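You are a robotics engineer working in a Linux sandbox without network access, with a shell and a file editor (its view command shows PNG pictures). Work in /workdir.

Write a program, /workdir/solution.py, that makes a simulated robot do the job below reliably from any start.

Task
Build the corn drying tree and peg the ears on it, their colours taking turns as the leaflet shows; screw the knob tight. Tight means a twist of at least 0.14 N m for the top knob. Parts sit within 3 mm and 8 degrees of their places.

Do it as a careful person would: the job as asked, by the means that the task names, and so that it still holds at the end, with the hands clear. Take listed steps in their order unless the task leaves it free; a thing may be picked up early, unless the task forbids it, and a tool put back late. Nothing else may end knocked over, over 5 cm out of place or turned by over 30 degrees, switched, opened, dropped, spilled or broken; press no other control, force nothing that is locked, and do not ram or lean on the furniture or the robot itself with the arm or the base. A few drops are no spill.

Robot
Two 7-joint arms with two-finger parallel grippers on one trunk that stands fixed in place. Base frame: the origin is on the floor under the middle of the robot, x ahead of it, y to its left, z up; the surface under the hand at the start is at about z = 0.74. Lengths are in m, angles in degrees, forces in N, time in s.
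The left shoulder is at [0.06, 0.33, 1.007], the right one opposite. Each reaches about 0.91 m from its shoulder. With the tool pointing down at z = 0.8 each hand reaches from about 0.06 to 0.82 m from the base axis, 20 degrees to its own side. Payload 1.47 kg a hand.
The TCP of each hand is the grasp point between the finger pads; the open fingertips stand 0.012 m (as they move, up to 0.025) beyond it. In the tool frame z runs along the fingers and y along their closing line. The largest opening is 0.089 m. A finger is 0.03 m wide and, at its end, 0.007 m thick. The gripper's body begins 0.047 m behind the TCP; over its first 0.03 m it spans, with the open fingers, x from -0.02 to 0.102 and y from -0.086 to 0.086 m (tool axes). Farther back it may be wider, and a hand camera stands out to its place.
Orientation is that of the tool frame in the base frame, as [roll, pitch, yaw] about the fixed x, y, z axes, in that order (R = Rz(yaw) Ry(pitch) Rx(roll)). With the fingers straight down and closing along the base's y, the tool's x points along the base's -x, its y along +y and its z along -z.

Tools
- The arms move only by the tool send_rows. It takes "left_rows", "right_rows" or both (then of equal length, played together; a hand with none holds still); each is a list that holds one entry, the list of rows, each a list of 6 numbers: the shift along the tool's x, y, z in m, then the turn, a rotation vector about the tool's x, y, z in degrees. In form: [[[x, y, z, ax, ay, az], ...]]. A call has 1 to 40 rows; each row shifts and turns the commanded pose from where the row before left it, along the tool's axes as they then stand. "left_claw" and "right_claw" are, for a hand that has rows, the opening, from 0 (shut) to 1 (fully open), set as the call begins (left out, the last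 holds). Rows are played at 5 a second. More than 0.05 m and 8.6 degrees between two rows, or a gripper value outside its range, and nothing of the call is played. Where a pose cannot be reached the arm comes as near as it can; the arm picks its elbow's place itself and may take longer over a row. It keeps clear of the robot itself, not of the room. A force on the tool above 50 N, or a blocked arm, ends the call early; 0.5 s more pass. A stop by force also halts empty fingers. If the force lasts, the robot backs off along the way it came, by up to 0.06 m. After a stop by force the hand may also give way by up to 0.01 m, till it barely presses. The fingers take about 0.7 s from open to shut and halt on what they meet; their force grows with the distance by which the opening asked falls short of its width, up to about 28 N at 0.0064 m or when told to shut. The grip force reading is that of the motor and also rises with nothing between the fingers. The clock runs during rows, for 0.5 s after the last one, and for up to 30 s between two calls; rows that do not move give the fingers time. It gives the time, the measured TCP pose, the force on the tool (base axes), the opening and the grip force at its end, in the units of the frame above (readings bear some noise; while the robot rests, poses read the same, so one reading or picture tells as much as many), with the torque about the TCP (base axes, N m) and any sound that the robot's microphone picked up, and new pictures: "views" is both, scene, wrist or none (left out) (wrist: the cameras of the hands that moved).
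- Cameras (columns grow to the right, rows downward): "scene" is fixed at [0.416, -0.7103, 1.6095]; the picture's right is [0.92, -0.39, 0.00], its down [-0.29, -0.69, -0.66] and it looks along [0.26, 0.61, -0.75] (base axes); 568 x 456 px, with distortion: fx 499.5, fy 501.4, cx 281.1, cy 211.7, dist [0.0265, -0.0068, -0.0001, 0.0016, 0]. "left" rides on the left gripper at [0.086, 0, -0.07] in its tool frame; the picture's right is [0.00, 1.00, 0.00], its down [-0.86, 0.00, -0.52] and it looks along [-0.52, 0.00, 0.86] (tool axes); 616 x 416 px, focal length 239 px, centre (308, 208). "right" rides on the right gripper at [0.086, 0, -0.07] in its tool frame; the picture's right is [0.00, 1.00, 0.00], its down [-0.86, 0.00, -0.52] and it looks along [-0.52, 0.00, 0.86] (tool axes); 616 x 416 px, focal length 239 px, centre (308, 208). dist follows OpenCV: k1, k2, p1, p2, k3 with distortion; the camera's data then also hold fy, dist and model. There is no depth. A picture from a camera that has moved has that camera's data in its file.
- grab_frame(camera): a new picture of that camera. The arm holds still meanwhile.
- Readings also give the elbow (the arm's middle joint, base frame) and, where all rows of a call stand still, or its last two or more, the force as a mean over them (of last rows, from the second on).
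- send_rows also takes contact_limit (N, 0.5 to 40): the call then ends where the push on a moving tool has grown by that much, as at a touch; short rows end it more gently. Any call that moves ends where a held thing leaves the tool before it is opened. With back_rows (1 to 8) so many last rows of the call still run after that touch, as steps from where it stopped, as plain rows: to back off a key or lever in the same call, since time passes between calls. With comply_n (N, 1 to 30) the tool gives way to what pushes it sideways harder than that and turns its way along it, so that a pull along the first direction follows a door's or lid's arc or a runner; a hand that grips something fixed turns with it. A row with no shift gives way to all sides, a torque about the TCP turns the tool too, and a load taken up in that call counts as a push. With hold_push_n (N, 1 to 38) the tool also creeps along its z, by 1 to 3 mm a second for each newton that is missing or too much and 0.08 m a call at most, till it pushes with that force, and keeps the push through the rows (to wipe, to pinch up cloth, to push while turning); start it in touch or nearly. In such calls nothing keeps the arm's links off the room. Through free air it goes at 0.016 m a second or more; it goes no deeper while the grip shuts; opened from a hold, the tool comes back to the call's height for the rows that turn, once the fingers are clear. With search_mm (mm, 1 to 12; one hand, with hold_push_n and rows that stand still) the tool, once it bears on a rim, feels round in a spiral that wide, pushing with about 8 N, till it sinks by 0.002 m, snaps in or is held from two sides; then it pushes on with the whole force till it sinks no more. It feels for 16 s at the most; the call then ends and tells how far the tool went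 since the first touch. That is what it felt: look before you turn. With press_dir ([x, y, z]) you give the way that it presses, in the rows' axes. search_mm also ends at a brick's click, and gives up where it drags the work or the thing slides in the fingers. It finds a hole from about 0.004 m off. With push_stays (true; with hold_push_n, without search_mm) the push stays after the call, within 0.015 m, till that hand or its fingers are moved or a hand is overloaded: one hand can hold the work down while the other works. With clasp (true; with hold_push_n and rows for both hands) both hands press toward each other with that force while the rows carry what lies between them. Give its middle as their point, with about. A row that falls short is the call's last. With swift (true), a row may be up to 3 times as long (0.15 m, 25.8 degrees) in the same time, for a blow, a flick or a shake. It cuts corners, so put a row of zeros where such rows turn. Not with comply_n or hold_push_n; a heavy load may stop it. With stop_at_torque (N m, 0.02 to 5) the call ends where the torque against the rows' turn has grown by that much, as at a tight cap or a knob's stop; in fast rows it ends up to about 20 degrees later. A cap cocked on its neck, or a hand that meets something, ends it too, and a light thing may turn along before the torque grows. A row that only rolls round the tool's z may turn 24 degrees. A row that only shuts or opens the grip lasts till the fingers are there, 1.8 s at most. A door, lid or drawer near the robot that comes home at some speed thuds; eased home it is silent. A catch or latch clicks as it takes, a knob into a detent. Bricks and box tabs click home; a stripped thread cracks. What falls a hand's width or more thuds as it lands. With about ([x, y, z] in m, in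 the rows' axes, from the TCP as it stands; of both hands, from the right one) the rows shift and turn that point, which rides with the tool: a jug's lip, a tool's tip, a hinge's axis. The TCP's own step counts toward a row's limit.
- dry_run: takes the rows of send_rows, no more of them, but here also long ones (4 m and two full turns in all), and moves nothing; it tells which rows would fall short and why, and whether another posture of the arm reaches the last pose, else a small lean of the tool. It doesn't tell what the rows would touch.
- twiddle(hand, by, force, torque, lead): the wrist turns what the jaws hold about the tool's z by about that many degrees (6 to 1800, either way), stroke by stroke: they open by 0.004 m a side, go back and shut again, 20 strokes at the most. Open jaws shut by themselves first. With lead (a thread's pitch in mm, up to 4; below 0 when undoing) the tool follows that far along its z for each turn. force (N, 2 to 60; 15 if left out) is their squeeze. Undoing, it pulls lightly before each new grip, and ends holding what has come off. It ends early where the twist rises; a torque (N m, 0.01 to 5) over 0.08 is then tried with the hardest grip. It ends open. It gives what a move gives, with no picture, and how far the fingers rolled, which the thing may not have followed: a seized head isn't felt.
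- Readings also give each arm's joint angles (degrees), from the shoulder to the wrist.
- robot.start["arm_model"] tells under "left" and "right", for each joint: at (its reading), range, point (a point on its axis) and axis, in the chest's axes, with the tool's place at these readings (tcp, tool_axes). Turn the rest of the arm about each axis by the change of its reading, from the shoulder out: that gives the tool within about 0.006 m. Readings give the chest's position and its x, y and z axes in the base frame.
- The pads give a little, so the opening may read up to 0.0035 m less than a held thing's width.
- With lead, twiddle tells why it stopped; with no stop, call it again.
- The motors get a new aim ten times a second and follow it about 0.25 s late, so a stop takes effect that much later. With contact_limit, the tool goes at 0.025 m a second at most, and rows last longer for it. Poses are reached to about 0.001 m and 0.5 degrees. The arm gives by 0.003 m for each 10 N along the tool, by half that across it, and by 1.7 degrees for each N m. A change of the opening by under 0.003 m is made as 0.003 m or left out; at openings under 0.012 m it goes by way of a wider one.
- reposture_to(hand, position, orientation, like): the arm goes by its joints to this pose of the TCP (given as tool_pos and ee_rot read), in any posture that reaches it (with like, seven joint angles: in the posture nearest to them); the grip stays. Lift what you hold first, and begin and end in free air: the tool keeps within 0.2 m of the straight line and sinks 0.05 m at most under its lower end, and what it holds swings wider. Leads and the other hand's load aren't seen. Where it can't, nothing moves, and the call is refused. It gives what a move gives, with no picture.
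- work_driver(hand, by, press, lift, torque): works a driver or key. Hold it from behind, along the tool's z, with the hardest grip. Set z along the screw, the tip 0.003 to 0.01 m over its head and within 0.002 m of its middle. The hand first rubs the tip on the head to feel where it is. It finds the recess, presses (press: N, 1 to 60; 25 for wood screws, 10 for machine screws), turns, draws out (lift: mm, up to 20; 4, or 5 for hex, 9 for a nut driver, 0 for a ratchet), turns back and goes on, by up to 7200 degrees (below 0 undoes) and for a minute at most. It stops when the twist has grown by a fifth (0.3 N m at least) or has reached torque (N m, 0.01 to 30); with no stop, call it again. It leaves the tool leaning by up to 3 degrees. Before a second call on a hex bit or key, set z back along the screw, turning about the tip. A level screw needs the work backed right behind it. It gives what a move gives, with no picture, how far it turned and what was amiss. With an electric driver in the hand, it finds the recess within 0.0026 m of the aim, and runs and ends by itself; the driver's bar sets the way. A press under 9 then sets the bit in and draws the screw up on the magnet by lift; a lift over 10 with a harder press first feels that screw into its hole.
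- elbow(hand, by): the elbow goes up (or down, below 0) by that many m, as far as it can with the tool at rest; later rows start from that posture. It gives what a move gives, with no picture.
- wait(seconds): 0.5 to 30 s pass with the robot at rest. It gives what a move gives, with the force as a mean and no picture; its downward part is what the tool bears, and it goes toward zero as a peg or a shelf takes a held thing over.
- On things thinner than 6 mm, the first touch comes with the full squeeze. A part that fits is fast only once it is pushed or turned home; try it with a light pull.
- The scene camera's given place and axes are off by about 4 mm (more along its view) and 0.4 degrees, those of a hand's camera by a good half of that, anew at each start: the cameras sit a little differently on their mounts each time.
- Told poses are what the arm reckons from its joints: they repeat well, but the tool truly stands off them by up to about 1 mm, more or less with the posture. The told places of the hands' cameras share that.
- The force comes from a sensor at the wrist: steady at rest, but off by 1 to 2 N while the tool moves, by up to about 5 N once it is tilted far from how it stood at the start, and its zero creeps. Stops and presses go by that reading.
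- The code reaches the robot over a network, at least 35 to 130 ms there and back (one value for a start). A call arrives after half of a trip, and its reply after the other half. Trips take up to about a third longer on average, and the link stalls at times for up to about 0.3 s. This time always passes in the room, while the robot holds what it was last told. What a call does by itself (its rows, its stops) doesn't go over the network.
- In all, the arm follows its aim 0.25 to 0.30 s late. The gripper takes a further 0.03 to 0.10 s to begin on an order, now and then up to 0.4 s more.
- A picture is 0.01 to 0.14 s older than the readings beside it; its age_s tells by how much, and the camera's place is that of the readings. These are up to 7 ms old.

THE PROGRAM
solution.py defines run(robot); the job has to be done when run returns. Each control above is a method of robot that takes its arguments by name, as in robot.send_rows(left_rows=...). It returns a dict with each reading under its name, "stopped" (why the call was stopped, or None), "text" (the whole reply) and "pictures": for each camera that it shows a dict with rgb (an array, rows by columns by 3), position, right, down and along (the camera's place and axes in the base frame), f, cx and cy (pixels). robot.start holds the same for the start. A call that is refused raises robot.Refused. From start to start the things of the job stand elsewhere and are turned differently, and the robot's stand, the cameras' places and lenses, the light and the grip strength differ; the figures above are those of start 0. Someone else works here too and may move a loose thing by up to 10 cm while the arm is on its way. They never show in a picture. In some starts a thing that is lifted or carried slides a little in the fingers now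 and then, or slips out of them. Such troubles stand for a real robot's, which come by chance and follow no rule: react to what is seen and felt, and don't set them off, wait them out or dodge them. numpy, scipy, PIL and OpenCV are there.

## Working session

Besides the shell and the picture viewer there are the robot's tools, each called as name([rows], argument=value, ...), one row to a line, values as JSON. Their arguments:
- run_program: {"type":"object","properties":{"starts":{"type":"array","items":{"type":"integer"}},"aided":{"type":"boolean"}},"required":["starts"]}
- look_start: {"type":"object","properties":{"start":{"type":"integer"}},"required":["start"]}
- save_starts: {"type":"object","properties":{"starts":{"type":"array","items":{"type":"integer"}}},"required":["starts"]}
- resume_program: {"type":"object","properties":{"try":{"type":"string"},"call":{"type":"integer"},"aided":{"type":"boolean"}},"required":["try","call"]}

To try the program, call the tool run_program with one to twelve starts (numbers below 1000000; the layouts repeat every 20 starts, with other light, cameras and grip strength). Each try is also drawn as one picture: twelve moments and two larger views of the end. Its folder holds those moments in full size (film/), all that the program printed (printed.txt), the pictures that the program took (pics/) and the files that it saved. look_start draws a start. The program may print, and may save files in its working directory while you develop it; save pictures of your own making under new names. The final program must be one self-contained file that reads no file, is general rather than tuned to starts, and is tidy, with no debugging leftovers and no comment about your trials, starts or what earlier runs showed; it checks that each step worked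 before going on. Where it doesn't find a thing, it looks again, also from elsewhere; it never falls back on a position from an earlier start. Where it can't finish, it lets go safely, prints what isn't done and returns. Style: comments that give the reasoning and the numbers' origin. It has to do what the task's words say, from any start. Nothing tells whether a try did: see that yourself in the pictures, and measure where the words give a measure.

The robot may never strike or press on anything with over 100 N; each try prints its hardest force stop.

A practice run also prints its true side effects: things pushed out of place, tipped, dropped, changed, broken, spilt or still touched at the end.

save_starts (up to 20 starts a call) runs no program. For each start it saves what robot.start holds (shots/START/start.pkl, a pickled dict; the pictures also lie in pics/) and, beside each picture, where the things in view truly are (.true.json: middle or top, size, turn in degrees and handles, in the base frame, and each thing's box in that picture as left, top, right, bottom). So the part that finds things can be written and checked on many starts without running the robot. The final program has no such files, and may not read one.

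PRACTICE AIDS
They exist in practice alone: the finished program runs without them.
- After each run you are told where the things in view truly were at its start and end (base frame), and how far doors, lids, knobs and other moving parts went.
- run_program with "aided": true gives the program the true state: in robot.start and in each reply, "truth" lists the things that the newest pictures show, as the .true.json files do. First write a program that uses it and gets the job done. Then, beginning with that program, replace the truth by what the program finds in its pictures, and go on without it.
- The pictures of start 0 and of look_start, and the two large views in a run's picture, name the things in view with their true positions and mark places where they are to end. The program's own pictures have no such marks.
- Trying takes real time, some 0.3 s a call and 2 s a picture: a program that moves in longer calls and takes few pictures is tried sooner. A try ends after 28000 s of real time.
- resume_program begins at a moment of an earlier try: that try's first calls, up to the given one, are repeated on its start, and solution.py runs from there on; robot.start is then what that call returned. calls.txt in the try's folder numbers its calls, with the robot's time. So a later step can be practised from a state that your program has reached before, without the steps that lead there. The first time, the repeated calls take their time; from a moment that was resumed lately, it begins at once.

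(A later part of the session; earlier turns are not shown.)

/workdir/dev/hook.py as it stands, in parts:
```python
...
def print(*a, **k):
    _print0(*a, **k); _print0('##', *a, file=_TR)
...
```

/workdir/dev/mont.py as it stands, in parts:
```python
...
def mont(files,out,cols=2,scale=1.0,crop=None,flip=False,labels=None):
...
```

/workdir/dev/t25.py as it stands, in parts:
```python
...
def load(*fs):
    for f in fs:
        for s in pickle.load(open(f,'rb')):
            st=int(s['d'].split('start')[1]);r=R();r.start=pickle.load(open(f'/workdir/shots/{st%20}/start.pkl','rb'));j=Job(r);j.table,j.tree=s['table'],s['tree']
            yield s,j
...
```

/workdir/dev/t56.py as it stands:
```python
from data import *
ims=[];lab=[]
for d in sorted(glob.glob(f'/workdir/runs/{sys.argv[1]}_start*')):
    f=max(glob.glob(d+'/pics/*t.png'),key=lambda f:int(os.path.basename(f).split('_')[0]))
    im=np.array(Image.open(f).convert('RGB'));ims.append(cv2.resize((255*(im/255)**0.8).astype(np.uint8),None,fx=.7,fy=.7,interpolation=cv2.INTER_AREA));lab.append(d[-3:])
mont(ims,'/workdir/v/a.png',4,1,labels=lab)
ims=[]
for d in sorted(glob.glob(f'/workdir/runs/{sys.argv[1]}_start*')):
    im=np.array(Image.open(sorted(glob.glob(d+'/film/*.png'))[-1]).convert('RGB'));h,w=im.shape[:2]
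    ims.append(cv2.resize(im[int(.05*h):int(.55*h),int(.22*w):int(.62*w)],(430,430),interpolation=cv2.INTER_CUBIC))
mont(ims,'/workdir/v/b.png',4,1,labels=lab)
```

run_program(starts=[270,271,272,273,274,275,276,277,278,279])

```text
start 270: the program ran to its end; ended at 693 s after 194 calls; force stops 0; side effects: none; picture: runs/037_start270/film.png
truly, at the start (base frame, m): drying tree foot middle [0.593, 0.016, 0.827], turned 48.0 degrees; short spacer middle [0.408, 0.077, 0.754], turned -92.0 degrees; large peg wheel middle [0.49, -0.273, 0.758], turned -90.0 degrees; yellow corn ear middle [0.735, 0.272, 0.772], turned -153.0 degrees; red corn ear middle [0.481, 0.468, 0.772], turned -42.0 degrees; yellow corn ear middle [0.61, 0.32, 0.776], turned -90.0 degrees; red corn ear middle [0.455, 0.374, 0.776], turned 120.0 degrees; yellow corn ear middle [0.415, 0.254, 0.776], turned -90.0 degrees; red corn ear middle [0.545, 0.32, 0.776], turned -90.0 degrees; yellow corn ear middle [0.61, 0.386, 0.776], turned -90.0 degrees; red corn ear middle [0.661, 0.24, 0.776], turned -163.0 degrees; long spacer middle [0.404, -0.036, 0.774], turned -92.0 degrees; small peg wheel middle [0.672, -0.275, 0.758], turned -90.0 degrees; purple corn ear middle [0.699, 0.458, 0.772], turned 97.0 degrees; cream corn ear middle [0.572, 0.493, 0.772], turned 4.0 degrees; purple corn ear middle [0.525, 0.37, 0.776], turned 171.0 degrees
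truly, at the end (base frame, m): drying tree foot middle [0.593, 0.016, 0.827], turned 48.0 degrees; large peg wheel middle [0.593, 0.016, 0.791], turned -76.0 degrees; yellow corn ear middle [0.617, -0.079, 0.817], turned -177.0 degrees; red corn ear middle [0.644, 0.1, 0.817], turned -76.0 degrees; yellow corn ear middle [0.498, -0.008, 0.817], turned -93.0 degrees; red corn ear middle [0.543, -0.068, 0.817], turned 74.0 degrees; yellow corn ear middle [0.569, 0.111, 0.817], turned -95.0 degrees; red corn ear middle [0.509, 0.066, 0.817], turned -133.0 degrees; yellow corn ear middle [0.688, 0.04, 0.817], turned -84.0 degrees; red corn ear middle [0.678, -0.034, 0.817], turned -169.0 degrees; long spacer middle [0.593, 0.016, 0.833], turned -100.0 degrees; small peg wheel middle [0.593, 0.016, 0.877], turned -76.0 degrees; purple corn ear middle [0.635, 0.056, 0.903], turned 92.0 degrees; cream corn ear middle [0.579, 0.073, 0.903], turned -30.0 degrees; purple corn ear middle [0.538, 0.032, 0.903], turned 136.0 degrees; cream corn ear middle [0.552, -0.024, 0.903], turned -113.0 degrees
Done: the tree is built, the knob is tight and all ears are pegged.

start 271: the program ran to its end; ended at 671 s after 191 calls; force stops 0; side effects: none; picture: runs/037_start271/film.png
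truly, at the start (base frame, m): drying tree foot middle [0.572, -0.12, 0.827], turned 101.0 degrees; short spacer middle [0.341, -0.104, 0.754], turned -93.0 degrees; large peg wheel middle [0.432, -0.424, 0.758], turned -94.0 degrees; yellow corn ear middle [0.633, 0.262, 0.776], turned -139.0 degrees; red corn ear middle [0.47, 0.233, 0.776], turned -23.0 degrees; yellow corn ear middle [0.56, 0.17, 0.776], turned -90.0 degrees; red corn ear middle [0.347, 0.256, 0.776], turned -67.0 degrees; yellow corn ear middle [0.351, 0.079, 0.776], turned -7.0 degrees; red corn ear middle [0.685, 0.19, 0.772], turned -60.0 degrees; yellow corn ear middle [0.395, 0.334, 0.772], turned -45.0 degrees; red corn ear middle [0.495, 0.104, 0.776], turned -90.0 degrees; long spacer middle [0.334, -0.216, 0.774], turned -93.0 degrees; small peg wheel middle [0.613, -0.438, 0.758], turned -94.0 degrees; purple corn ear middle [0.625, 0.17, 0.776], turned -90.0 degrees; cream corn ear middle [0.539, 0.295, 0.772], turned -161.0 degrees; purple corn ear middle [0.43, 0.17, 0.776], turned -90.0 degrees
truly, at the end (base frame, m): drying tree foot middle [0.572, -0.12, 0.827], turned 101.0 degrees; short spacer middle [0.572, -0.12, 0.767], turned -100.0 degrees; large peg wheel middle [0.572, -0.12, 0.791], turned -55.0 degrees; yellow corn ear middle [0.652, -0.063, 0.817], turned -140.0 degrees; red corn ear middle [0.475, -0.103, 0.817], turned -106.0 degrees; yellow corn ear middle [0.515, -0.039, 0.817], turned -105.0 degrees; red corn ear middle [0.588, -0.023, 0.817], turned -81.0 degrees; yellow corn ear middle [0.628, -0.199, 0.817], turned -43.0 degrees; red corn ear middle [0.556, -0.217, 0.817], turned -104.0 degrees; yellow corn ear middle [0.492, -0.176, 0.817], turned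 -133.0 degrees; red corn ear middle [0.668, -0.136, 0.817], turned -87.0 degrees; long spacer middle [0.572, -0.12, 0.833], turned -109.0 degrees; small peg wheel middle [0.572, -0.12, 0.877], turned -55.0 degrees; purple corn ear middle [0.547, -0.172, 0.903], turned -76.0 degrees; cream corn ear middle [0.597, -0.068, 0.903], turned -147.0 degrees; purple corn ear middle [0.539, -0.073, 0.903], turned -106.0 degrees
Done: the tree is built, the knob is tight and all ears are pegged.

start 272: the program ran to its end; ended at 723 s after 203 calls; force stops 0; side effects: none; picture: runs/037_start272/film.png
truly, at the start (base frame, m): drying tree foot middle [0.676, -0.04, 0.827], turned 27.0 degrees; short spacer middle [0.448, -0.007, 0.754], turned -82.0 degrees; large peg wheel middle [0.526, -0.37, 0.758], turned -94.0 degrees; yellow corn ear middle [0.644, 0.183, 0.776], turned -118.0 degrees; red corn ear middle [0.411, 0.341, 0.772], turned -79.0 degrees; yellow corn ear middle [0.726, 0.364, 0.772], turned 104.0 degrees; red corn ear middle [0.411, 0.193, 0.772], turned -151.0 degrees; yellow corn ear middle [0.465, 0.154, 0.776], turned -90.0 degrees; red corn ear middle [0.595, 0.22, 0.776], turned -90.0 degrees; yellow corn ear middle [0.675, 0.248, 0.776], turned 149.0 degrees; red corn ear middle [0.595, 0.154, 0.776], turned -90.0 degrees; long spacer middle [0.464, -0.119, 0.774], turned -82.0 degrees; small peg wheel middle [0.708, -0.383, 0.758], turned -94.0 degrees; purple corn ear middle [0.783, 0.258, 0.772], turned -154.0 degrees; cream corn ear middle [0.614, 0.383, 0.772], turned 137.0 degrees; purple corn ear middle [0.503, 0.219, 0.776], turned -148.0 degrees
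truly, at the end (base frame, m): drying tree foot middle [0.658, -0.04, 0.827], turned 28.0 degrees; short spacer middle [0.658, -0.04, 0.767], turned -127.0 degrees; large peg wheel middle [0.658, -0.04, 0.791], turned -106.0 degrees; yellow corn ear middle [0.61, 0.045, 0.817], turned -146.0 degrees; red corn ear middle [0.684, 0.054, 0.817], turned -125.0 degrees; yellow corn ear middle [0.743, 0.007, 0.817], turned 109.0 degrees; red corn ear middle [0.563, -0.014, 0.817], turned 166.0 degrees; yellow corn ear middle [0.706, -0.126, 0.817], turned -47.0 degrees; red corn ear middle [0.631, -0.134, 0.817], turned -98.0 degrees; yellow corn ear middle [0.573, -0.088, 0.817], turned 53.0 degrees; red corn ear middle [0.752, -0.067, 0.817], turned -108.0 degrees; long spacer middle [0.658, -0.04, 0.833], turned -25.0 degrees; small peg wheel middle [0.658, -0.04, 0.877], turned -61.0 degrees; purple corn ear middle [0.715, -0.042, 0.903], turned -129.0 degrees; cream corn ear middle [0.688, 0.009, 0.903], turned 130.0 degrees; purple corn ear middle [0.63, 0.01, 0.903], turned -174.0 degrees
Mishap: the right hand was stopped: stopped in row 4 (right hand): the held thing left the tool; the commanded pose is now the measured one
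Done: the tree is built, the knob is tight and all ears are pegged.

start 273: the program ran to its end; ended at 736 s after 205 calls; force stops 0; side effects: none; picture: runs/037_start273/film.png
truly, at the start (base frame, m): drying tree foot middle [0.663, -0.002, 0.827], turned -24.0 degrees; short spacer middle [0.456, 0.016, 0.754], turned -85.0 degrees; large peg wheel middle [0.539, -0.293, 0.758], turned -92.0 degrees; yellow corn ear middle [0.784, 0.374, 0.772], turned -57.0 degrees; red corn ear middle [0.465, 0.27, 0.776], turned -90.0 degrees; yellow corn ear middle [0.728, 0.294, 0.776], turned 96.0 degrees; red corn ear middle [0.513, 0.414, 0.772], turned 38.0 degrees; yellow corn ear middle [0.465, 0.204, 0.776], turned -90.0 degrees; red corn ear middle [0.595, 0.27, 0.776], turned -90.0 degrees; yellow corn ear middle [0.662, 0.411, 0.772], turned 126.0 degrees; red corn ear middle [0.616, 0.21, 0.776], turned -168.0 degrees; long spacer middle [0.467, -0.096, 0.774], turned -85.0 degrees; small peg wheel middle [0.721, -0.301, 0.758], turned -92.0 degrees; purple corn ear middle [0.784, 0.243, 0.772], turned 147.0 degrees; cream corn ear middle [0.572, 0.44, 0.772], turned -162.0 degrees; purple corn ear middle [0.531, 0.289, 0.776], turned -95.0 degrees
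truly, at the end (base frame, m): drying tree foot middle [0.641, -0.011, 0.827], turned -25.0 degrees; large peg wheel middle [0.641, -0.011, 0.791], turned -15.0 degrees; yellow corn ear middle [0.591, 0.074, 0.817], turned -94.0 degrees; red corn ear middle [0.546, 0.014, 0.817], turned -148.0 degrees; yellow corn ear middle [0.556, -0.06, 0.817], turned 62.0 degrees; red corn ear middle [0.666, 0.083, 0.817], turned 4.0 degrees; yellow corn ear middle [0.691, -0.095, 0.817], turned -54.0 degrees; red corn ear middle [0.616, -0.105, 0.817], turned -87.0 degrees; yellow corn ear middle [0.725, 0.038, 0.817], turned 72.0 degrees; red corn ear middle [0.736, -0.036, 0.817], turned 118.0 degrees; long spacer middle [0.641, -0.01, 0.833], turned -139.0 degrees; small peg wheel middle [0.641, -0.011, 0.877], turned -90.0 degrees; purple corn ear middle [0.691, 0.018, 0.903], turned 136.0 degrees; cream corn ear middle [0.641, 0.047, 0.903], turned -147.0 degrees; purple corn ear middle [0.591, 0.018, 0.903], turned -152.0 degrees; cream corn ear middle [0.59, -0.039, 0.903], turned 143.0 degrees
Mishap: the purple ear is not seen in its seat
Done: the tree is built, the knob is tight and all ears are pegged.

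start 274: the program ran to its end; ended at 684 s after 190 calls; force stops 0; side effects: none; picture: runs/037_start274/film.png
truly, at the start (base frame, m): drying tree foot middle [0.589, 0.016, 0.827], turned 177.0 degrees; short spacer middle [0.405, 0.063, 0.754], turned -85.0 degrees; large peg wheel middle [0.492, -0.237, 0.758], turned -92.0 degrees; yellow corn ear middle [0.655, 0.46, 0.772], turned -126.0 degrees; red corn ear middle [0.375, 0.458, 0.772], turned -129.0 degrees; yellow corn ear middle [0.734, 0.381, 0.772], turned 5.0 degrees; red corn ear middle [0.415, 0.386, 0.776], turned -90.0 degrees; yellow corn ear middle [0.415, 0.254, 0.776], turned -90.0 degrees; red corn ear middle [0.543, 0.271, 0.776], turned -147.0 degrees; yellow corn ear middle [0.59, 0.34, 0.776], turned -1.0 degrees; red corn ear middle [0.692, 0.241, 0.776], turned 176.0 degrees; long spacer middle [0.415, -0.049, 0.774], turned -85.0 degrees; small peg wheel middle [0.674, -0.242, 0.758], turned -92.0 degrees; purple corn ear middle [0.64, 0.328, 0.776], turned -27.0 degrees; cream corn ear middle [0.545, 0.386, 0.776], turned -90.0 degrees; purple corn ear middle [0.478, 0.478, 0.772], turned 32.0 degrees
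truly, at the end (base frame, m): drying tree foot middle [0.588, 0.016, 0.827], turned 177.0 degrees; large peg wheel middle [0.588, 0.016, 0.791], turned -72.0 degrees; yellow corn ear middle [0.681, 0.047, 0.817], turned -173.0 degrees; red corn ear middle [0.632, 0.104, 0.817], turned -153.0 degrees; yellow corn ear middle [0.494, -0.014, 0.817], turned -37.0 degrees; red corn ear middle [0.543, -0.071, 0.817], turned -137.0 degrees; yellow corn ear middle [0.619, -0.077, 0.817], turned -126.0 degrees; red corn ear middle [0.5, 0.061, 0.817], turned 140.0 degrees; yellow corn ear middle [0.558, 0.109, 0.817], turned -17.0 degrees; red corn ear middle [0.675, -0.028, 0.817], turned 132.0 degrees; long spacer middle [0.589, 0.016, 0.833], turned -99.0 degrees; small peg wheel middle [0.588, 0.016, 0.877], turned -73.0 degrees; purple corn ear middle [0.532, 0.028, 0.903], turned -73.0 degrees; cream corn ear middle [0.571, 0.071, 0.903], turned -118.0 degrees; purple corn ear middle [0.627, 0.058, 0.903], turned 27.0 degrees; cream corn ear middle [0.549, -0.026, 0.903], turned -136.0 degrees
Done: the tree is built, the knob is tight and all ears are pegged.

start 275: the program ran to its end; ended at 696 s after 200 calls; force stops 0; side effects: none; picture: runs/037_start275/film.png
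truly, at the start (base frame, m): drying tree foot middle [0.625, -0.066, 0.827], turned -36.0 degrees; short spacer middle [0.441, -0.041, 0.754], turned -94.0 degrees; large peg wheel middle [0.538, -0.36, 0.758], turned -90.0 degrees; yellow corn ear middle [0.781, 0.297, 0.772], turned -179.0 degrees; red corn ear middle [0.469, 0.376, 0.772], turned 59.0 degrees; yellow corn ear middle [0.729, 0.304, 0.776], turned 110.0 degrees; red corn ear middle [0.495, 0.242, 0.776], turned -165.0 degrees; yellow corn ear middle [0.448, 0.139, 0.776], turned 148.0 degrees; red corn ear middle [0.595, 0.22, 0.776], turned -90.0 degrees; yellow corn ear middle [0.663, 0.312, 0.776], turned -173.0 degrees; red corn ear middle [0.595, 0.154, 0.776], turned -90.0 degrees; long spacer middle [0.434, -0.154, 0.774], turned -94.0 degrees; small peg wheel middle [0.72, -0.36, 0.758], turned -90.0 degrees; purple corn ear middle [0.709, 0.228, 0.776], turned 53.0 degrees; cream corn ear middle [0.65, 0.252, 0.776], turned 60.0 degrees; purple corn ear middle [0.528, 0.383, 0.772], turned -31.0 degrees
truly, at the end (base frame, m): drying tree foot middle [0.625, -0.066, 0.827], turned -36.0 degrees; short spacer middle [0.625, -0.066, 0.767], turned -109.0 degrees; large peg wheel middle [0.625, -0.066, 0.791], turned -61.0 degrees; yellow corn ear middle [0.577, 0.02, 0.817], turned 155.0 degrees; red corn ear middle [0.652, 0.029, 0.817], turned 24.0 degrees; yellow corn ear middle [0.711, -0.018, 0.817], turned 64.0 degrees; red corn ear middle [0.531, -0.039, 0.817], turned 139.0 degrees; yellow corn ear middle [0.672, -0.151, 0.817], turned 112.0 degrees; red corn ear middle [0.598, -0.16, 0.817], turned -106.0 degrees; yellow corn ear middle [0.54, -0.113, 0.817], turned 102.0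 degrees; red corn ear middle [0.719, -0.092, 0.817], turned -106.0 degrees; long spacer middle [0.625, -0.066, 0.833], turned -98.0 degrees; small peg wheel middle [0.625, -0.066, 0.877], turned -62.0 degrees; purple corn ear middle [0.598, -0.015, 0.903], turned 26.0 degrees; cream corn ear middle [0.656, -0.017, 0.903], turned 24.0 degrees; purple corn ear middle [0.682, -0.068, 0.903], turned -118.0 degrees
Done: the tree is built, the knob is tight and all ears are pegged.

start 276: the program ran to its end; ended at 744 s after 211 calls; force stops 0; side effects: none; picture: runs/037_start276/film.png
truly, at the start (base frame, m): drying tree foot middle [0.73, -0.081, 0.827], turned -29.0 degrees; short spacer middle [0.499, -0.055, 0.754], turned -83.0 degrees; large peg wheel middle [0.588, -0.36, 0.758], turned -90.0 degrees; yellow corn ear middle [0.774, 0.36, 0.772], turned -152.0 degrees; red corn ear middle [0.558, 0.287, 0.776], turned -146.0 degrees; yellow corn ear middle [0.83, 0.29, 0.772], turned -25.0 degrees; red corn ear middle [0.454, 0.169, 0.772], turned -43.0 degrees; yellow corn ear middle [0.515, 0.154, 0.776], turned -90.0 degrees; red corn ear middle [0.76, 0.297, 0.776], turned -138.0 degrees; yellow corn ear middle [0.71, 0.286, 0.776], turned -90.0 degrees; red corn ear middle [0.683, 0.157, 0.776], turned -92.0 degrees; long spacer middle [0.513, -0.167, 0.774], turned -83.0 degrees; small peg wheel middle [0.77, -0.36, 0.758], turned -90.0 degrees; purple corn ear middle [0.834, 0.361, 0.772], turned 94.0 degrees; cream corn ear middle [0.644, 0.386, 0.772], turned -157.0 degrees; purple corn ear middle [0.549, 0.382, 0.772], turned 82.0 degrees
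truly, at the end (base frame, m): drying tree foot middle [0.655, -0.035, 0.827], turned -32.0 degrees; short spacer middle [0.655, -0.035, 0.767], turned -151.0 degrees; large peg wheel middle [0.655, -0.035, 0.791], turned -93.0 degrees; yellow corn ear middle [0.582, -0.1, 0.817], turned 142.0 degrees; red corn ear middle [0.66, 0.063, 0.817], turned -163.0 degrees; yellow corn ear middle [0.72, -0.108, 0.817], turned -61.0 degrees; red corn ear middle [0.557, -0.03, 0.817], turned -66.0 degrees; yellow corn ear middle [0.589, 0.038, 0.817], turned -89.0 degrees; red corn ear middle [0.649, -0.133, 0.817], turned -114.0 degrees; yellow corn ear middle [0.727, 0.031, 0.817], turned -116.0 degrees; red corn ear middle [0.752, -0.041, 0.817], turned -85.0 degrees; long spacer middle [0.655, -0.035, 0.833], turned -115.0 degrees; small peg wheel middle [0.655, -0.035, 0.877], turned -49.0 degrees; purple corn ear middle [0.712, -0.023, 0.903], turned 78.0 degrees; cream corn ear middle [0.673, 0.02, 0.903], turned 147.0 degrees; purple corn ear middle [0.617, 0.008, 0.903], turned 43.0 degrees
Mishap: the foot is no longer where it was
Done: the tree is built, the knob is tight and all ears are pegged.

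start 277: the program ran to its end; ended at 712 s after 201 calls; force stops 0; side effects: none; picture: runs/037_start277/film.png
truly, at the start (base frame, m): drying tree foot middle [0.684, -0.128, 0.827], turned 5.0 degrees; short spacer middle [0.447, -0.061, 0.754], turned -81.0 degrees; large peg wheel middle [0.539, -0.428, 0.758], turned -91.0 degrees; yellow corn ear middle [0.71, 0.117, 0.776], turned 141.0 degrees; red corn ear middle [0.578, 0.164, 0.776], turned 163.0 degrees; yellow corn ear middle [0.777, 0.231, 0.772], turned -66.0 degrees; red corn ear middle [0.421, 0.323, 0.772], turned 104.0 degrees; yellow corn ear middle [0.465, 0.104, 0.776], turned -90.0 degrees; red corn ear middle [0.782, 0.129, 0.772], turned 162.0 degrees; yellow corn ear middle [0.66, 0.236, 0.776], turned -90.0 degrees; red corn ear middle [0.607, 0.091, 0.776], turned -146.0 degrees; long spacer middle [0.466, -0.172, 0.774], turned -81.0 degrees; small peg wheel middle [0.721, -0.43, 0.758], turned -91.0 degrees; purple corn ear middle [0.72, 0.258, 0.776], turned -91.0 degrees; cream corn ear middle [0.624, 0.313, 0.772], turned -107.0 degrees; purple corn ear middle [0.511, 0.18, 0.776], turned 55.0 degrees
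truly, at the end (base frame, m): drying tree foot middle [0.631, -0.084, 0.827], turned 3.0 degrees; large peg wheel middle [0.63, -0.084, 0.791], turned -54.0 degrees; yellow corn ear middle [0.688, -0.163, 0.817], turned 94.0 degrees; red corn ear middle [0.533, -0.068, 0.817], turned 121.0 degrees; yellow corn ear middle [0.551, -0.141, 0.817], turned -101.0 degrees; red corn ear middle [0.646, 0.014, 0.817], turned 87.0 degrees; yellow corn ear middle [0.573, -0.004, 0.817], turned -96.0 degrees; red corn ear middle [0.615, -0.18, 0.817], turned 156.0 degrees; yellow corn ear middle [0.71, -0.026, 0.817], turned -114.0 degrees; red corn ear middle [0.727, -0.099, 0.817], turned -132.0 degrees; long spacer middle [0.631, -0.084, 0.833], turned -51.0 degrees; small peg wheel middle [0.631, -0.083, 0.877], turned -54.0 degrees; purple corn ear middle [0.688, -0.078, 0.903], turned -56.0 degrees; cream corn ear middle [0.654, -0.031, 0.903], turned -163.0 degrees; purple corn ear middle [0.597, -0.037, 0.903], turned 39.0 degrees; cream corn ear middle [0.574, -0.089, 0.903], turned -34.0 degrees
Done: the tree is built, the knob is tight and all ears are pegged.

start 278: the program ran to its end; ended at 690 s after 199 calls; force stops 0; side effects: none; picture: runs/037_start278/film.png
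truly, at the start (base frame, m): drying tree foot middle [0.602, -0.139, 0.827], turned 7.0 degrees; short spacer middle [0.402, -0.06, 0.754], turned -85.0 degrees; large peg wheel middle [0.493, -0.417, 0.758], turned -90.0 degrees; yellow corn ear middle [0.713, 0.311, 0.772], turned 167.0 degrees; red corn ear middle [0.482, 0.261, 0.776], turned -77.0 degrees; yellow corn ear middle [0.73, 0.228, 0.772], turned 136.0 degrees; red corn ear middle [0.535, 0.216, 0.776], turned 9.0 degrees; yellow corn ear middle [0.415, 0.104, 0.776], turned -90.0 degrees; red corn ear middle [0.545, 0.17, 0.776], turned -90.0 degrees; yellow corn ear middle [0.54, 0.327, 0.772], turned 28.0 degrees; red corn ear middle [0.522, 0.095, 0.776], turned 160.0 degrees; long spacer middle [0.411, -0.172, 0.774], turned -85.0 degrees; small peg wheel middle [0.675, -0.418, 0.758], turned -90.0 degrees; purple corn ear middle [0.673, 0.211, 0.776], turned 18.0 degrees; cream corn ear middle [0.613, 0.299, 0.772], turned 159.0 degrees; purple corn ear middle [0.368, 0.293, 0.772], turned 146.0 degrees
truly, at the end (base frame, m): drying tree foot middle [0.596, -0.135, 0.827], turned 4.0 degrees; large peg wheel middle [0.596, -0.135, 0.791], turned -56.0 degrees; yellow corn ear middle [0.677, -0.08, 0.817], turned 131.0 degrees; red corn ear middle [0.615, -0.038, 0.817], turned -114.0 degrees; red corn ear middle [0.5, -0.115, 0.817], turned 5.0 degrees; yellow corn ear middle [0.65, -0.216, 0.817], turned -137.0 degrees; red corn ear middle [0.691, -0.154, 0.817], turned -53.0 degrees; yellow corn ear middle [0.541, -0.052, 0.817], turned -1.0 degrees; red corn ear middle [0.576, -0.23, 0.817], turned 159.0 degrees; long spacer middle [0.596, -0.135, 0.833], turned -132.0 degrees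; small peg wheel middle [0.596, -0.135, 0.877], turned -58.0 degrees; purple corn ear middle [0.565, -0.086, 0.903], turned -10.0 degrees; cream corn ear middle [0.622, -0.084, 0.903], turned 161.0 degrees; purple corn ear middle [0.653, -0.132, 0.903], turned 81.0 degrees; cream corn ear middle [0.627, -0.183, 0.903], turned -159.0 degrees; purple corn ear middle [0.569, -0.186, 0.903], turned -37.0 degrees
Done: the tree is built, the knob is tight and all ears are pegged.

start 279: the program ran to its end; ended at 748 s after 214 calls; force stops 0; side effects: none; picture: runs/037_start279/film.png
truly, at the start (base frame, m): drying tree foot middle [0.718, -0.088, 0.827], turned -58.0 degrees; short spacer middle [0.504, -0.059, 0.754], turned -99.0 degrees; large peg wheel middle [0.588, -0.41, 0.758], turned -90.0 degrees; yellow corn ear middle [0.826, 0.259, 0.772], turned 23.0 degrees; red corn ear middle [0.562, 0.196, 0.776], turned 85.0 degrees; yellow corn ear middle [0.765, 0.296, 0.772], turned -158.0 degrees; red corn ear middle [0.626, 0.173, 0.776], turned -125.0 degrees; yellow corn ear middle [0.515, 0.104, 0.776], turned -90.0 degrees; red corn ear middle [0.832, 0.16, 0.772], turned -102.0 degrees; yellow corn ear middle [0.666, 0.312, 0.772], turned -78.0 degrees; red corn ear middle [0.714, 0.078, 0.776], turned 50.0 degrees; long spacer middle [0.486, -0.171, 0.774], turned -99.0 degrees; small peg wheel middle [0.77, -0.41, 0.758], turned -90.0 degrees; purple corn ear middle [0.762, 0.144, 0.776], turned -29.0 degrees; cream corn ear middle [0.693, 0.258, 0.776], turned -166.0 degrees; purple corn ear middle [0.461, 0.264, 0.772], turned -67.0 degrees
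truly, at the end (base frame, m): drying tree foot middle [0.651, -0.06, 0.827], turned -68.0 degrees; short spacer middle [0.651, -0.06, 0.767], turned -121.0 degrees; large peg wheel middle [0.651, -0.06, 0.791], turned -54.0 degrees; yellow corn ear middle [0.729, -0.002, 0.817], turned -2.0 degrees; red corn ear middle [0.665, 0.037, 0.817], turned 71.0 degrees; yellow corn ear middle [0.571, -0.116, 0.817], turned 166.0 degrees; red corn ear middle [0.635, -0.157, 0.817], turned -141.0 degrees; yellow corn ear middle [0.707, -0.139, 0.817], turned -115.0 degrees; red corn ear middle [0.553, -0.044, 0.817], turned -97.0 degrees; yellow corn ear middle [0.593, 0.02, 0.817], turned -83.0 degrees; red corn ear middle [0.747, -0.075, 0.817], turned 96.0 degrees; long spacer middle [0.651, -0.06, 0.833], turned -84.0 degrees; small peg wheel middle [0.651, -0.059, 0.877], turned -54.0 degrees; purple corn ear middle [0.616, -0.013, 0.903], turned -47.0 degrees; cream corn ear middle [0.674, -0.007, 0.903], turned 169.0 degrees; purple corn ear middle [0.708, -0.053, 0.903], turned -12.0 degrees
Mishap: the knob is not screwed home
Done: the tree is built, the knob is tight and all ears are pegged.
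```

```bash
cd /workdir; for s in runs/037*; do echo -n "${s: -3}: "; grep twiddle $s/calls.txt | awk '{printf "%s@%s ",$1,$2}'; echo; done; cd dev; python3 t56.py 037; cp ../v/a.png ../v/c.png; python3 - <<'E'
import glob,json,os
for s,a,b in((279,145,200),(272,15,235),(273,160,240)):
  F=sorted(glob.glob(f'/workdir/runs/037_start{s}/pics/*t.json'),key=lambda f:int(os.path.basename(f).split('_')[0]));print(s)
  P=[json.load(open(f))['position'] for f in F]
  for i,f in enumerate(F):
    n=int(os.path.basename(f).split('_')[0])
    if a<n<b and any(p[2]>1.105 for p in P[max(i-2,8):i+4]): print(os.path.basename(f)[:5],[round(v,2) for v in P[i]],end='; ')
  print()
E
```

```text
270: 141@439.4 142@488.9 143@545.8 144@557.2 
271: 136@421.9 137@471.7 138@527.5 
272: 149@469.4 150@520.1 151@579.0 
273: 140@456.2 141@506.6 142@561.6 143@573.0 
274: 138@435.6 139@485.7 140@543.2 
275: 143@445.7 144@495.8 145@552.8 
276: 158@493.8 159@544.1 160@601.2 
277: 145@453.9 146@505.9 147@564.0 
278: 142@436.5 143@485.9 144@543.5 
279: 145@453.4 146@503.4 147@554.5 148@566.3 162@610.8 
279
178_r [0.69, -0.04, 1.08]; 179_r [0.73, -0.03, 1.04]; 188_r [0.73, -0.04, 1.05]; 190_r [0.61, -0.07, 1.11]; 191_r [0.72, -0.3, 1.13]; 192_r [0.48, -0.28, 1.11]; 195_l [0.61, 0.07, 1.11]; 196_l [0.72, 0.3, 1.13]; 198_l [0.48, 0.28, 1.11]; 
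272
149_r [0.72, -0.02, 1.05]; 150_r [0.5, 0.01, 0.92]; 154_r [0.51, 0.01, 0.92]; 156_r [0.61, -0.07, 1.11]; 157_r [0.72, -0.3, 1.13]; 158_r [0.48, -0.28, 1.11]; 162_l [0.61, 0.07, 1.11]; 163_l [0.72, 0.3, 1.13]; 164_l [0.48, 0.28, 1.11]; 166_r [0.5, 0.01, 0.91]; 170_r [0.73, 0.0, 1.04]; 
273
185_l [0.83, 0.26, 0.95]; 188_l [0.74, 0.02, 1.09]; 193_l [0.74, 0.03, 1.08]; 195_l [0.61, 0.07, 1.11]; 196_l [0.72, 0.3, 1.13]; 197_l [0.48, 0.28, 1.11]; 200_r [0.61, -0.07, 1.11]; 201_r [0.72, -0.3, 1.13]; 202_r [0.48, -0.28, 1.11]; 204_l [0.61, 0.32, 0.92]; 208_l [0.67, -0.03, 1.06]; 
```

View /workdir/v/c.png

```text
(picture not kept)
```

```bash
cd /workdir/dev; ls ../runs/037_start279/pics | grep png | awk -F_ '$1>198 && $1<212' | tr '\n' ' '; python3 - <<'E'
from data import *
ims=[];lab=[]
late=[int(os.path.basename(f)[:3]) for f in sorted(glob.glob('/workdir/runs/037_start279/pics/2*_*t.png'))][:2]
for s,ns in((272,[150,154,166]),(273,[188,193,195]),(279,[179,188]+late)):
  for n in ns:
    f=glob.glob(f'/workdir/runs/037_start{s}/pics/{n:03d}_*t.png')[0];y=0 if n==195 else 90;x=260 if n==195 else 158
    im=np.array(Image.open(f).convert('RGB'))[y:y+300,x:x+300];ims.append((255*(im/255)**0.7).astype(np.uint8));lab.append(f"{s}:{n}")
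mont(ims,'/workdir/v/a.png',5,1,labels=lab)
E
cat ../runs/021*/solution.py | head -40; ls -d ../runs/02[01]*
```

```text
200_right.png 203_right.png 205_left.png 209_left.png import numpy as np
def run(robot):
    s=robot.start
    side=min(('left','right'),key=lambda k:s[k+'_tool_pos'][2])
    def extra(r):
        for l in r['text'].split('\n'):
            if not l.startswith(('time','left','right','chest')): print('  *',l)
        return r
    def go(rows,**k): return extra(robot.send_rows(**{side+'_rows':[rows]},**k))
    Z=[0.0]*6
    def curve(steps):
        t0=np.mean([go([Z])[side+'_torque'][2] for _ in range(3)])
        r=go([Z],**{side+'_claw':0.0}); r=go([Z,Z,Z]); y0=r[side+'_ee_rot'][2]; o=[]
        for d in steps:
            r=go([[0,0,0,0,0,d/4]]*4); o.append(f"{(y0-r[side+'_ee_rot'][2]+180)%360-180:.0f}:{r[side+'_torque'][2]-t0:.2f}/{r[side+'_gripper_width']*1e3:.1f}")
        print(round(t0,2),' '.join(o)); go([Z],**{side+'_claw':0.5})
    curve([-4]*14)
    for tq in (0.3,0.35,0.23):
        print('twiddle',tq); extra(robot.twiddle(hand=side,by=720,lead=1.25,torque=tq))
        curve([-4]*14)
../runs/020_start123
../runs/021_start123
```

View /workdir/v/a.png

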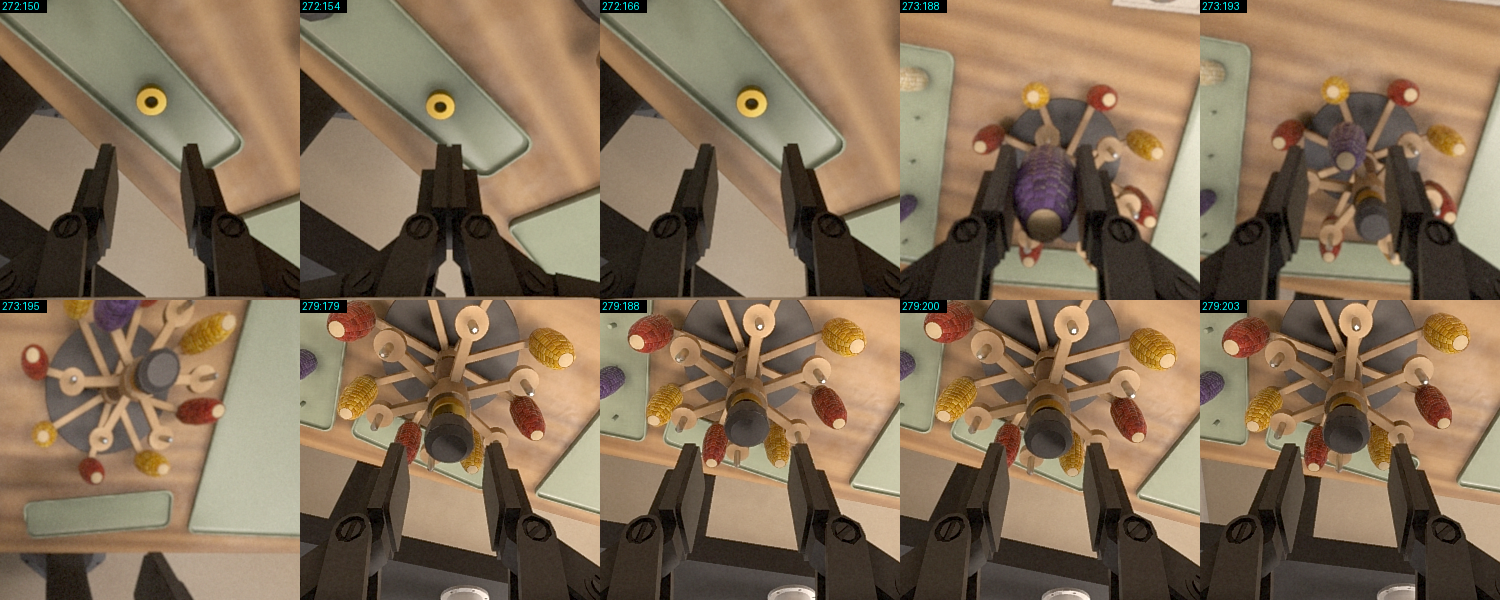

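```bash
cd /workdir && md5sum solution.py && wc -l solution.py && python -c "import ast;ast.parse(open('solution.py').read());print('ok')" && grep -nE "open\(|imwrite|\.save\(|pickle|truth|np\.load" solution.py | head; ls runs | grep 037
```

```text
40b4e302097a70ec7b7b49a44ec3129e  solution.py
1893 solution.py
ok
037_start270
037_start271
037_start272
037_start273
037_start274
037_start275
037_start276
037_start277
037_start278
037_start279
```

```bash
cd /workdir && for d in runs/037_start*; do if [ -d $d ]; then echo "== $d"; tail -n 8 $d/printed.txt; fi; done; echo; tail -n 12 runs/037_start279/calls.txt; echo; tail -n 60 runs/021_start123/solution.py
```

```text
== runs/037_start270
Done: the tree is built, the knob is tight and all ears are pegged.
== runs/037_start271
Done: the tree is built, the knob is tight and all ears are pegged.
== runs/037_start272
Mishap: the right hand was stopped: stopped in row 4 (right hand): the held thing left the tool; the commanded pose is now the measured one
Done: the tree is built, the knob is tight and all ears are pegged.
== runs/037_start273
Mishap: the purple ear is not seen in its seat
Done: the tree is built, the knob is tight and all ears are pegged.
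== runs/037_start274
Done: the tree is built, the knob is tight and all ears are pegged.
== runs/037_start275
Done: the tree is built, the knob is tight and all ears are pegged.
== runs/037_start276
Mishap: the foot is no longer where it was
Done: the tree is built, the knob is tight and all ears are pegged.
== runs/037_start277
Done: the tree is built, the knob is tight and all ears are pegged.
== runs/037_start278
Done: the tree is built, the knob is tight and all ears are pegged.
== runs/037_start279
Mishap: the knob is not screwed home
Done: the tree is built, the knob is tight and all ears are pegged.

203 719.9 s send_rows
204 720.9 s send_rows
205 722.5 s send_rows
206 726.1 s send_rows
207 729.8 s send_rows
208 730.8 s send_rows
209 734.5 s send_rows
210 737.1 s send_rows
211 740.9 s send_rows
212 741.9 s send_rows
213 743.5 s send_rows
214 747.6 s send_rows

import numpy as np
def run(robot):
    s=robot.start
    side=min(('left','right'),key=lambda k:s[k+'_tool_pos'][2])
    def extra(r):
        for l in r['text'].split('\n'):
            if not l.startswith(('time','left','right','chest')): print('  *',l)
        return r
    def go(rows,**k): return extra(robot.send_rows(**{side+'_rows':[rows]},**k))
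    Z=[0.0]*6
    def curve(steps):
        t0=np.mean([go([Z])[side+'_torque'][2] for _ in range(3)])
        r=go([Z],**{side+'_claw':0.0}); r=go([Z,Z,Z]); y0=r[side+'_ee_rot'][2]; o=[]
        for d in steps:
            r=go([[0,0,0,0,0,d/4]]*4); o.append(f"{(y0-r[side+'_ee_rot'][2]+180)%360-180:.0f}:{r[side+'_torque'][2]-t0:.2f}/{r[side+'_gripper_width']*1e3:.1f}")
        print(round(t0,2),' '.join(o)); go([Z],**{side+'_claw':0.5})
    curve([-4]*14)
    for tq in (0.3,0.35,0.23):
        print('twiddle',tq); extra(robot.twiddle(hand=side,by=720,lead=1.25,torque=tq))
        curve([-4]*14)
```

```bash
cd /workdir && grep -n -B4 -A5 twiddle runs/037_start279/calls.txt; echo; for s in 270 271 272 273 274 275 276 277 278; do echo $s $(grep twiddle runs/037_start$s/calls.txt | tr '\n' ';'); done; grep -n -B30 -A50 "robot.twiddle\|\.twiddle(" solution.py | sed -n 1,200p
```

```text
141-141 396.9 s send_rows
142-142 398.1 s send_rows
143-143 400.4 s send_rows
144-144 402.4 s send_rows
145:145 453.4 s twiddle
146:146 503.4 s twiddle
147:147 554.5 s twiddle
148:148 566.3 s twiddle
149-149 567.7 s send_rows
150-150 568.8 s send_rows
151-151 571.4 s send_rows
152-152 574.2 s send_rows
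153-153 577.0 s send_rows
--
158-158 589.2 s send_rows
159-159 593.0 s send_rows
160-160 596.7 s send_rows
161-161 598.9 s send_rows
162:162 610.8 s twiddle
163-163 612.0 s send_rows
164-164 616.3 s send_rows
165-165 619.5 s send_rows
166-166 623.1 s send_rows
167-167 624.1 s send_rows

270 141 439.4 s twiddle;142 488.9 s twiddle;143 545.8 s twiddle;144 557.2 s twiddle;
271 136 421.9 s twiddle;137 471.7 s twiddle;138 527.5 s twiddle;
272 149 469.4 s twiddle;150 520.1 s twiddle;151 579.0 s twiddle;
273 140 456.2 s twiddle;141 506.6 s twiddle;142 561.6 s twiddle;143 573.0 s twiddle;
274 138 435.6 s twiddle;139 485.7 s twiddle;140 543.2 s twiddle;
275 143 445.7 s twiddle;144 495.8 s twiddle;145 552.8 s twiddle;
276 158 493.8 s twiddle;159 544.1 s twiddle;160 601.2 s twiddle;
277 145 453.9 s twiddle;146 505.9 s twiddle;147 564.0 s twiddle;
278 142 436.5 s twiddle;143 485.9 s twiddle;144 543.5 s twiddle;
```

```bash
cd /workdir && grep -n "twiddle" solution.py; n=$(grep -n "twiddle" solution.py | tail -1 | cut -d: -f1); sed -n "$((n-60)),$((n+60))p" solution.py
```

```text
988:            self.command("twiddle", by=720 * way, lead=THREAD_PITCH * way, torque=torque)
        self.feel((high[0] + shift - 5 * MM * UP, *high[1:]), (low[0] + shift, *low[1:]))
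        return self.place[2] - (low[0] + shift)[2]

    def shifted(self, shift):
        return self.aim + shift, self.heading, self.tilt

    def set_opening(self, opening, look=False):
        self.play([STILL], opening, look)

    def command(self, control, **arguments):
        """One of the robot's own routines, after which rows count from where it ended."""
        self._read(getattr(self.robot, control)(hand=self.side, **arguments))
        self.aim, self.aim_axes = self.place, self.axes

    def keep_elbow_up(self):
        """Left to itself the elbow wanders sideways, toward the wall or over the table."""
        pitch, roll = np.radians(self.joints[1:3])
        if abs(np.sin(pitch) * np.sin(roll)) > 0.35:    # its hinge is 20 degrees off level
            self.command("elbow", by=0.25)

    def untwist(self):
        """The shoulder or the wrist may have flipped over, which brings joints near their
        stops. And a left upper arm that has rolled inward swings its elbow out to the wall as
        the hand comes back. Undoing these swings the hand, so it is done high up."""
        _, _, upper_roll, _, forearm_roll, wrist_bend, _ = self.joints
        flipped = wrist_bend < 0 or abs(upper_roll) > 100 or abs(forearm_roll) > 140
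        rolled = self.side == "left" and upper_roll < -30 and not self.load
        if self.stuck or flipped or rolled:
            high = REST[self.side] + 0.07 * UP
            self.feel(self.shifted((high - self.aim) * UP), limit=10)
            with suppress(self.robot.Refused):  # no way from here: the next place may have one
                self.command("reposture_to", position=high.tolist(), orientation=[180, 0, 0],
                             like=ELBOW_UP)
                self.stuck = False

    def grip(self, thing):
        self.set_opening(0)
        # The pads give by up to 3.5 mm, and an ear is slimmer toward its tip.
        if not -5 * MM < self.opening - 2 * thing.radius < 3 * MM:
            self.set_opening(opening_for(thing))
            raise Trouble(f"the fingers did not close on the {thing.name}")
        closing = self.axes[:, 1]   # the pads have centred it on this line, and squared it up
        squaring = turn(np.degrees(thing.axis @ closing) * np.cross(closing, thing.axis))
        centring = closing * ((self.place - thing.middle) @ closing)
        self.load = Load(thing.moved(centring, squaring, thing.middle), self.place, self.axes)

    def release(self):
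        """Opens the fingers; returns the thing as it then stands."""
        thing, self.load = self.load.at(self.place, self.axes), None
        self.set_opening(opening_for(thing))
        return thing

    def drag(self, shift):
        """Draws the load along its floor and lets go of it."""
        self.feel(self.shifted(MM * UP), self.shifted(shift + MM * UP), limit=8)
        return self.release()

    def screw(self, way, torque):
        """Turns the knob between the fingers down (way 1) or up (-1); returns why it stopped."""
        for _ in range(5):          # ten turns, where six take it along its thread
            self.command("twiddle", by=720 * way, lead=THREAD_PITCH * way, torque=torque)
            if self.reply["stopped"]:
                break
        return self.reply["stopped"] or ""

    def check_grip(self):
        if self.opening < self.load.thing.radius:
            raise Trouble(f"the {self.load.thing.name} slipped out of the fingers")

    def find_load(self):
        """Finds in the last picture how the thing sits in the fingers now."""
        self.check_grip()
        held = follow(self.load.at(self.view.tool_place, self.view.tool_axes), self.view)
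        if held.score > FOUND:
            self.load = Load(held, self.view.tool_place, self.view.tool_axes)
        return held

    def lower(self, target, pose):
        """Feels the load down its pin to the pose; returns whether it can be let go."""
        place, heading, tilt = pose
        axis, home = UP, place
        if target.pin:
            axis, home = target.seat.axis, self.load.pose_for(target.seat, heading)[0]
        over_pin = self.feel((home + (target.pin + 7 * MM) * axis, heading, tilt))
        # Aim past the seat, to feel it: a loose wheel first tips by up to 10 mm.
        past = 0 if place[2] > home[2] + MM else 12 * MM
        gap, threaded, searched = np.inf, False, False
        for _ in range(6 if over_pin else 0):
            # Once on the rod, a bore binds with some 3 N for each 0.5 mm that the hand is off.
            self.feel(self.shifted(-((self.aim - place) @ axis + past) * axis),
                      limit=7 if threaded and target.on_rod else 3, step=2.5 * MM)
            self.check_grip()
            before, gap = gap, (self.place - place) @ axis
            threaded = (self.place - home) @ axis < target.pin - 10 * MM
            if gap < (5.5 * MM if searched or not target.pin else 2.5 * MM):
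                return True
            if before - gap < 2 * MM:
                if threaded or not target.pin:
                    break
                # Caught on the pin's tip, where more push would only swivel it in the fingers.
                self.play([STILL] * 4, hold_push_n=3, search_mm=3.5,
                          press_dir=(-axis @ self.aim_axes).tolist())
                self.aim, searched = self.place, True
                if np.linalg.norm(np.cross(self.place - place, axis)) > 6 * MM:
                    break       # it has strayed, or sunk beside the pin
        self.check_grip()
        return threaded         # then it finds its own way down


# ---------------------------------------------------------------------------
# Choosing grips and ways
# ---------------------------------------------------------------------------
OVER_ALL = TABLE + 80 * MM      # clears whatever stands loose on the table or a tray
# Room round the hand, down to the error of its place. A halt on the table can be chosen
# freely, so there only the ample ones will do.
MARGINS = np.array([12, 8, 5, 3, 1.5]) * MM
AMPLE = MARGINS[:2]
# Fingertips over an upright thing's underside: over the ear tray's 10 mm pegs, a
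# wheel's spokes, and the tray's rim where the thing is tall enough.
TIP_HEIGHTS = {"ear": 13 * MM, "short spacer": 4 * MM, "long spacer": 17 * MM, "washer": 1.5 * MM,
               "knob": 7.5 * MM, "large wheel": 10 * MM, "small wheel": 10 * MM}
```

```bash
cd /workdir && cp solution.py dev/solution_final_40b4.py && cat > solution.py <<'EOF'
import numpy as np
def run(robot):
    s=robot.start
    print([l for l in s['text'].split('\n') if not l.startswith(('time','left','right','chest'))])
    side=min(('left','right'),key=lambda k:s[k+'_tool_pos'][2])
    def extra(r):
        for l in r['text'].split('\n'):
            if not l.startswith(('time','left','right','chest')): print('  *',l)
        return r
    def go(rows,**k): return extra(robot.send_rows(**{side+'_rows':[rows]},**k))
    Z=[0.0]*6
    t0=np.mean([go([Z])[side+'_torque'][2] for _ in range(3)])
    r=go([Z],**{side+'_claw':0.0}); r=go([Z,Z,Z]); y0=r[side+'_ee_rot'][2]; o=[]
    for d in [-4]*14:
        r=go([[0,0,0,0,0,d/4]]*4); o.append(f"{(y0-r[side+'_ee_rot'][2]+180)%360-180:.0f}:{r[side+'_torque'][2]-t0:.2f}/{r[side+'_gripper_width']*1e3:.1f}")
    print(side, round(t0,2),' '.join(o)); go([Z],**{side+'_claw':0.5})
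EOF
```

```text
(no output)
```

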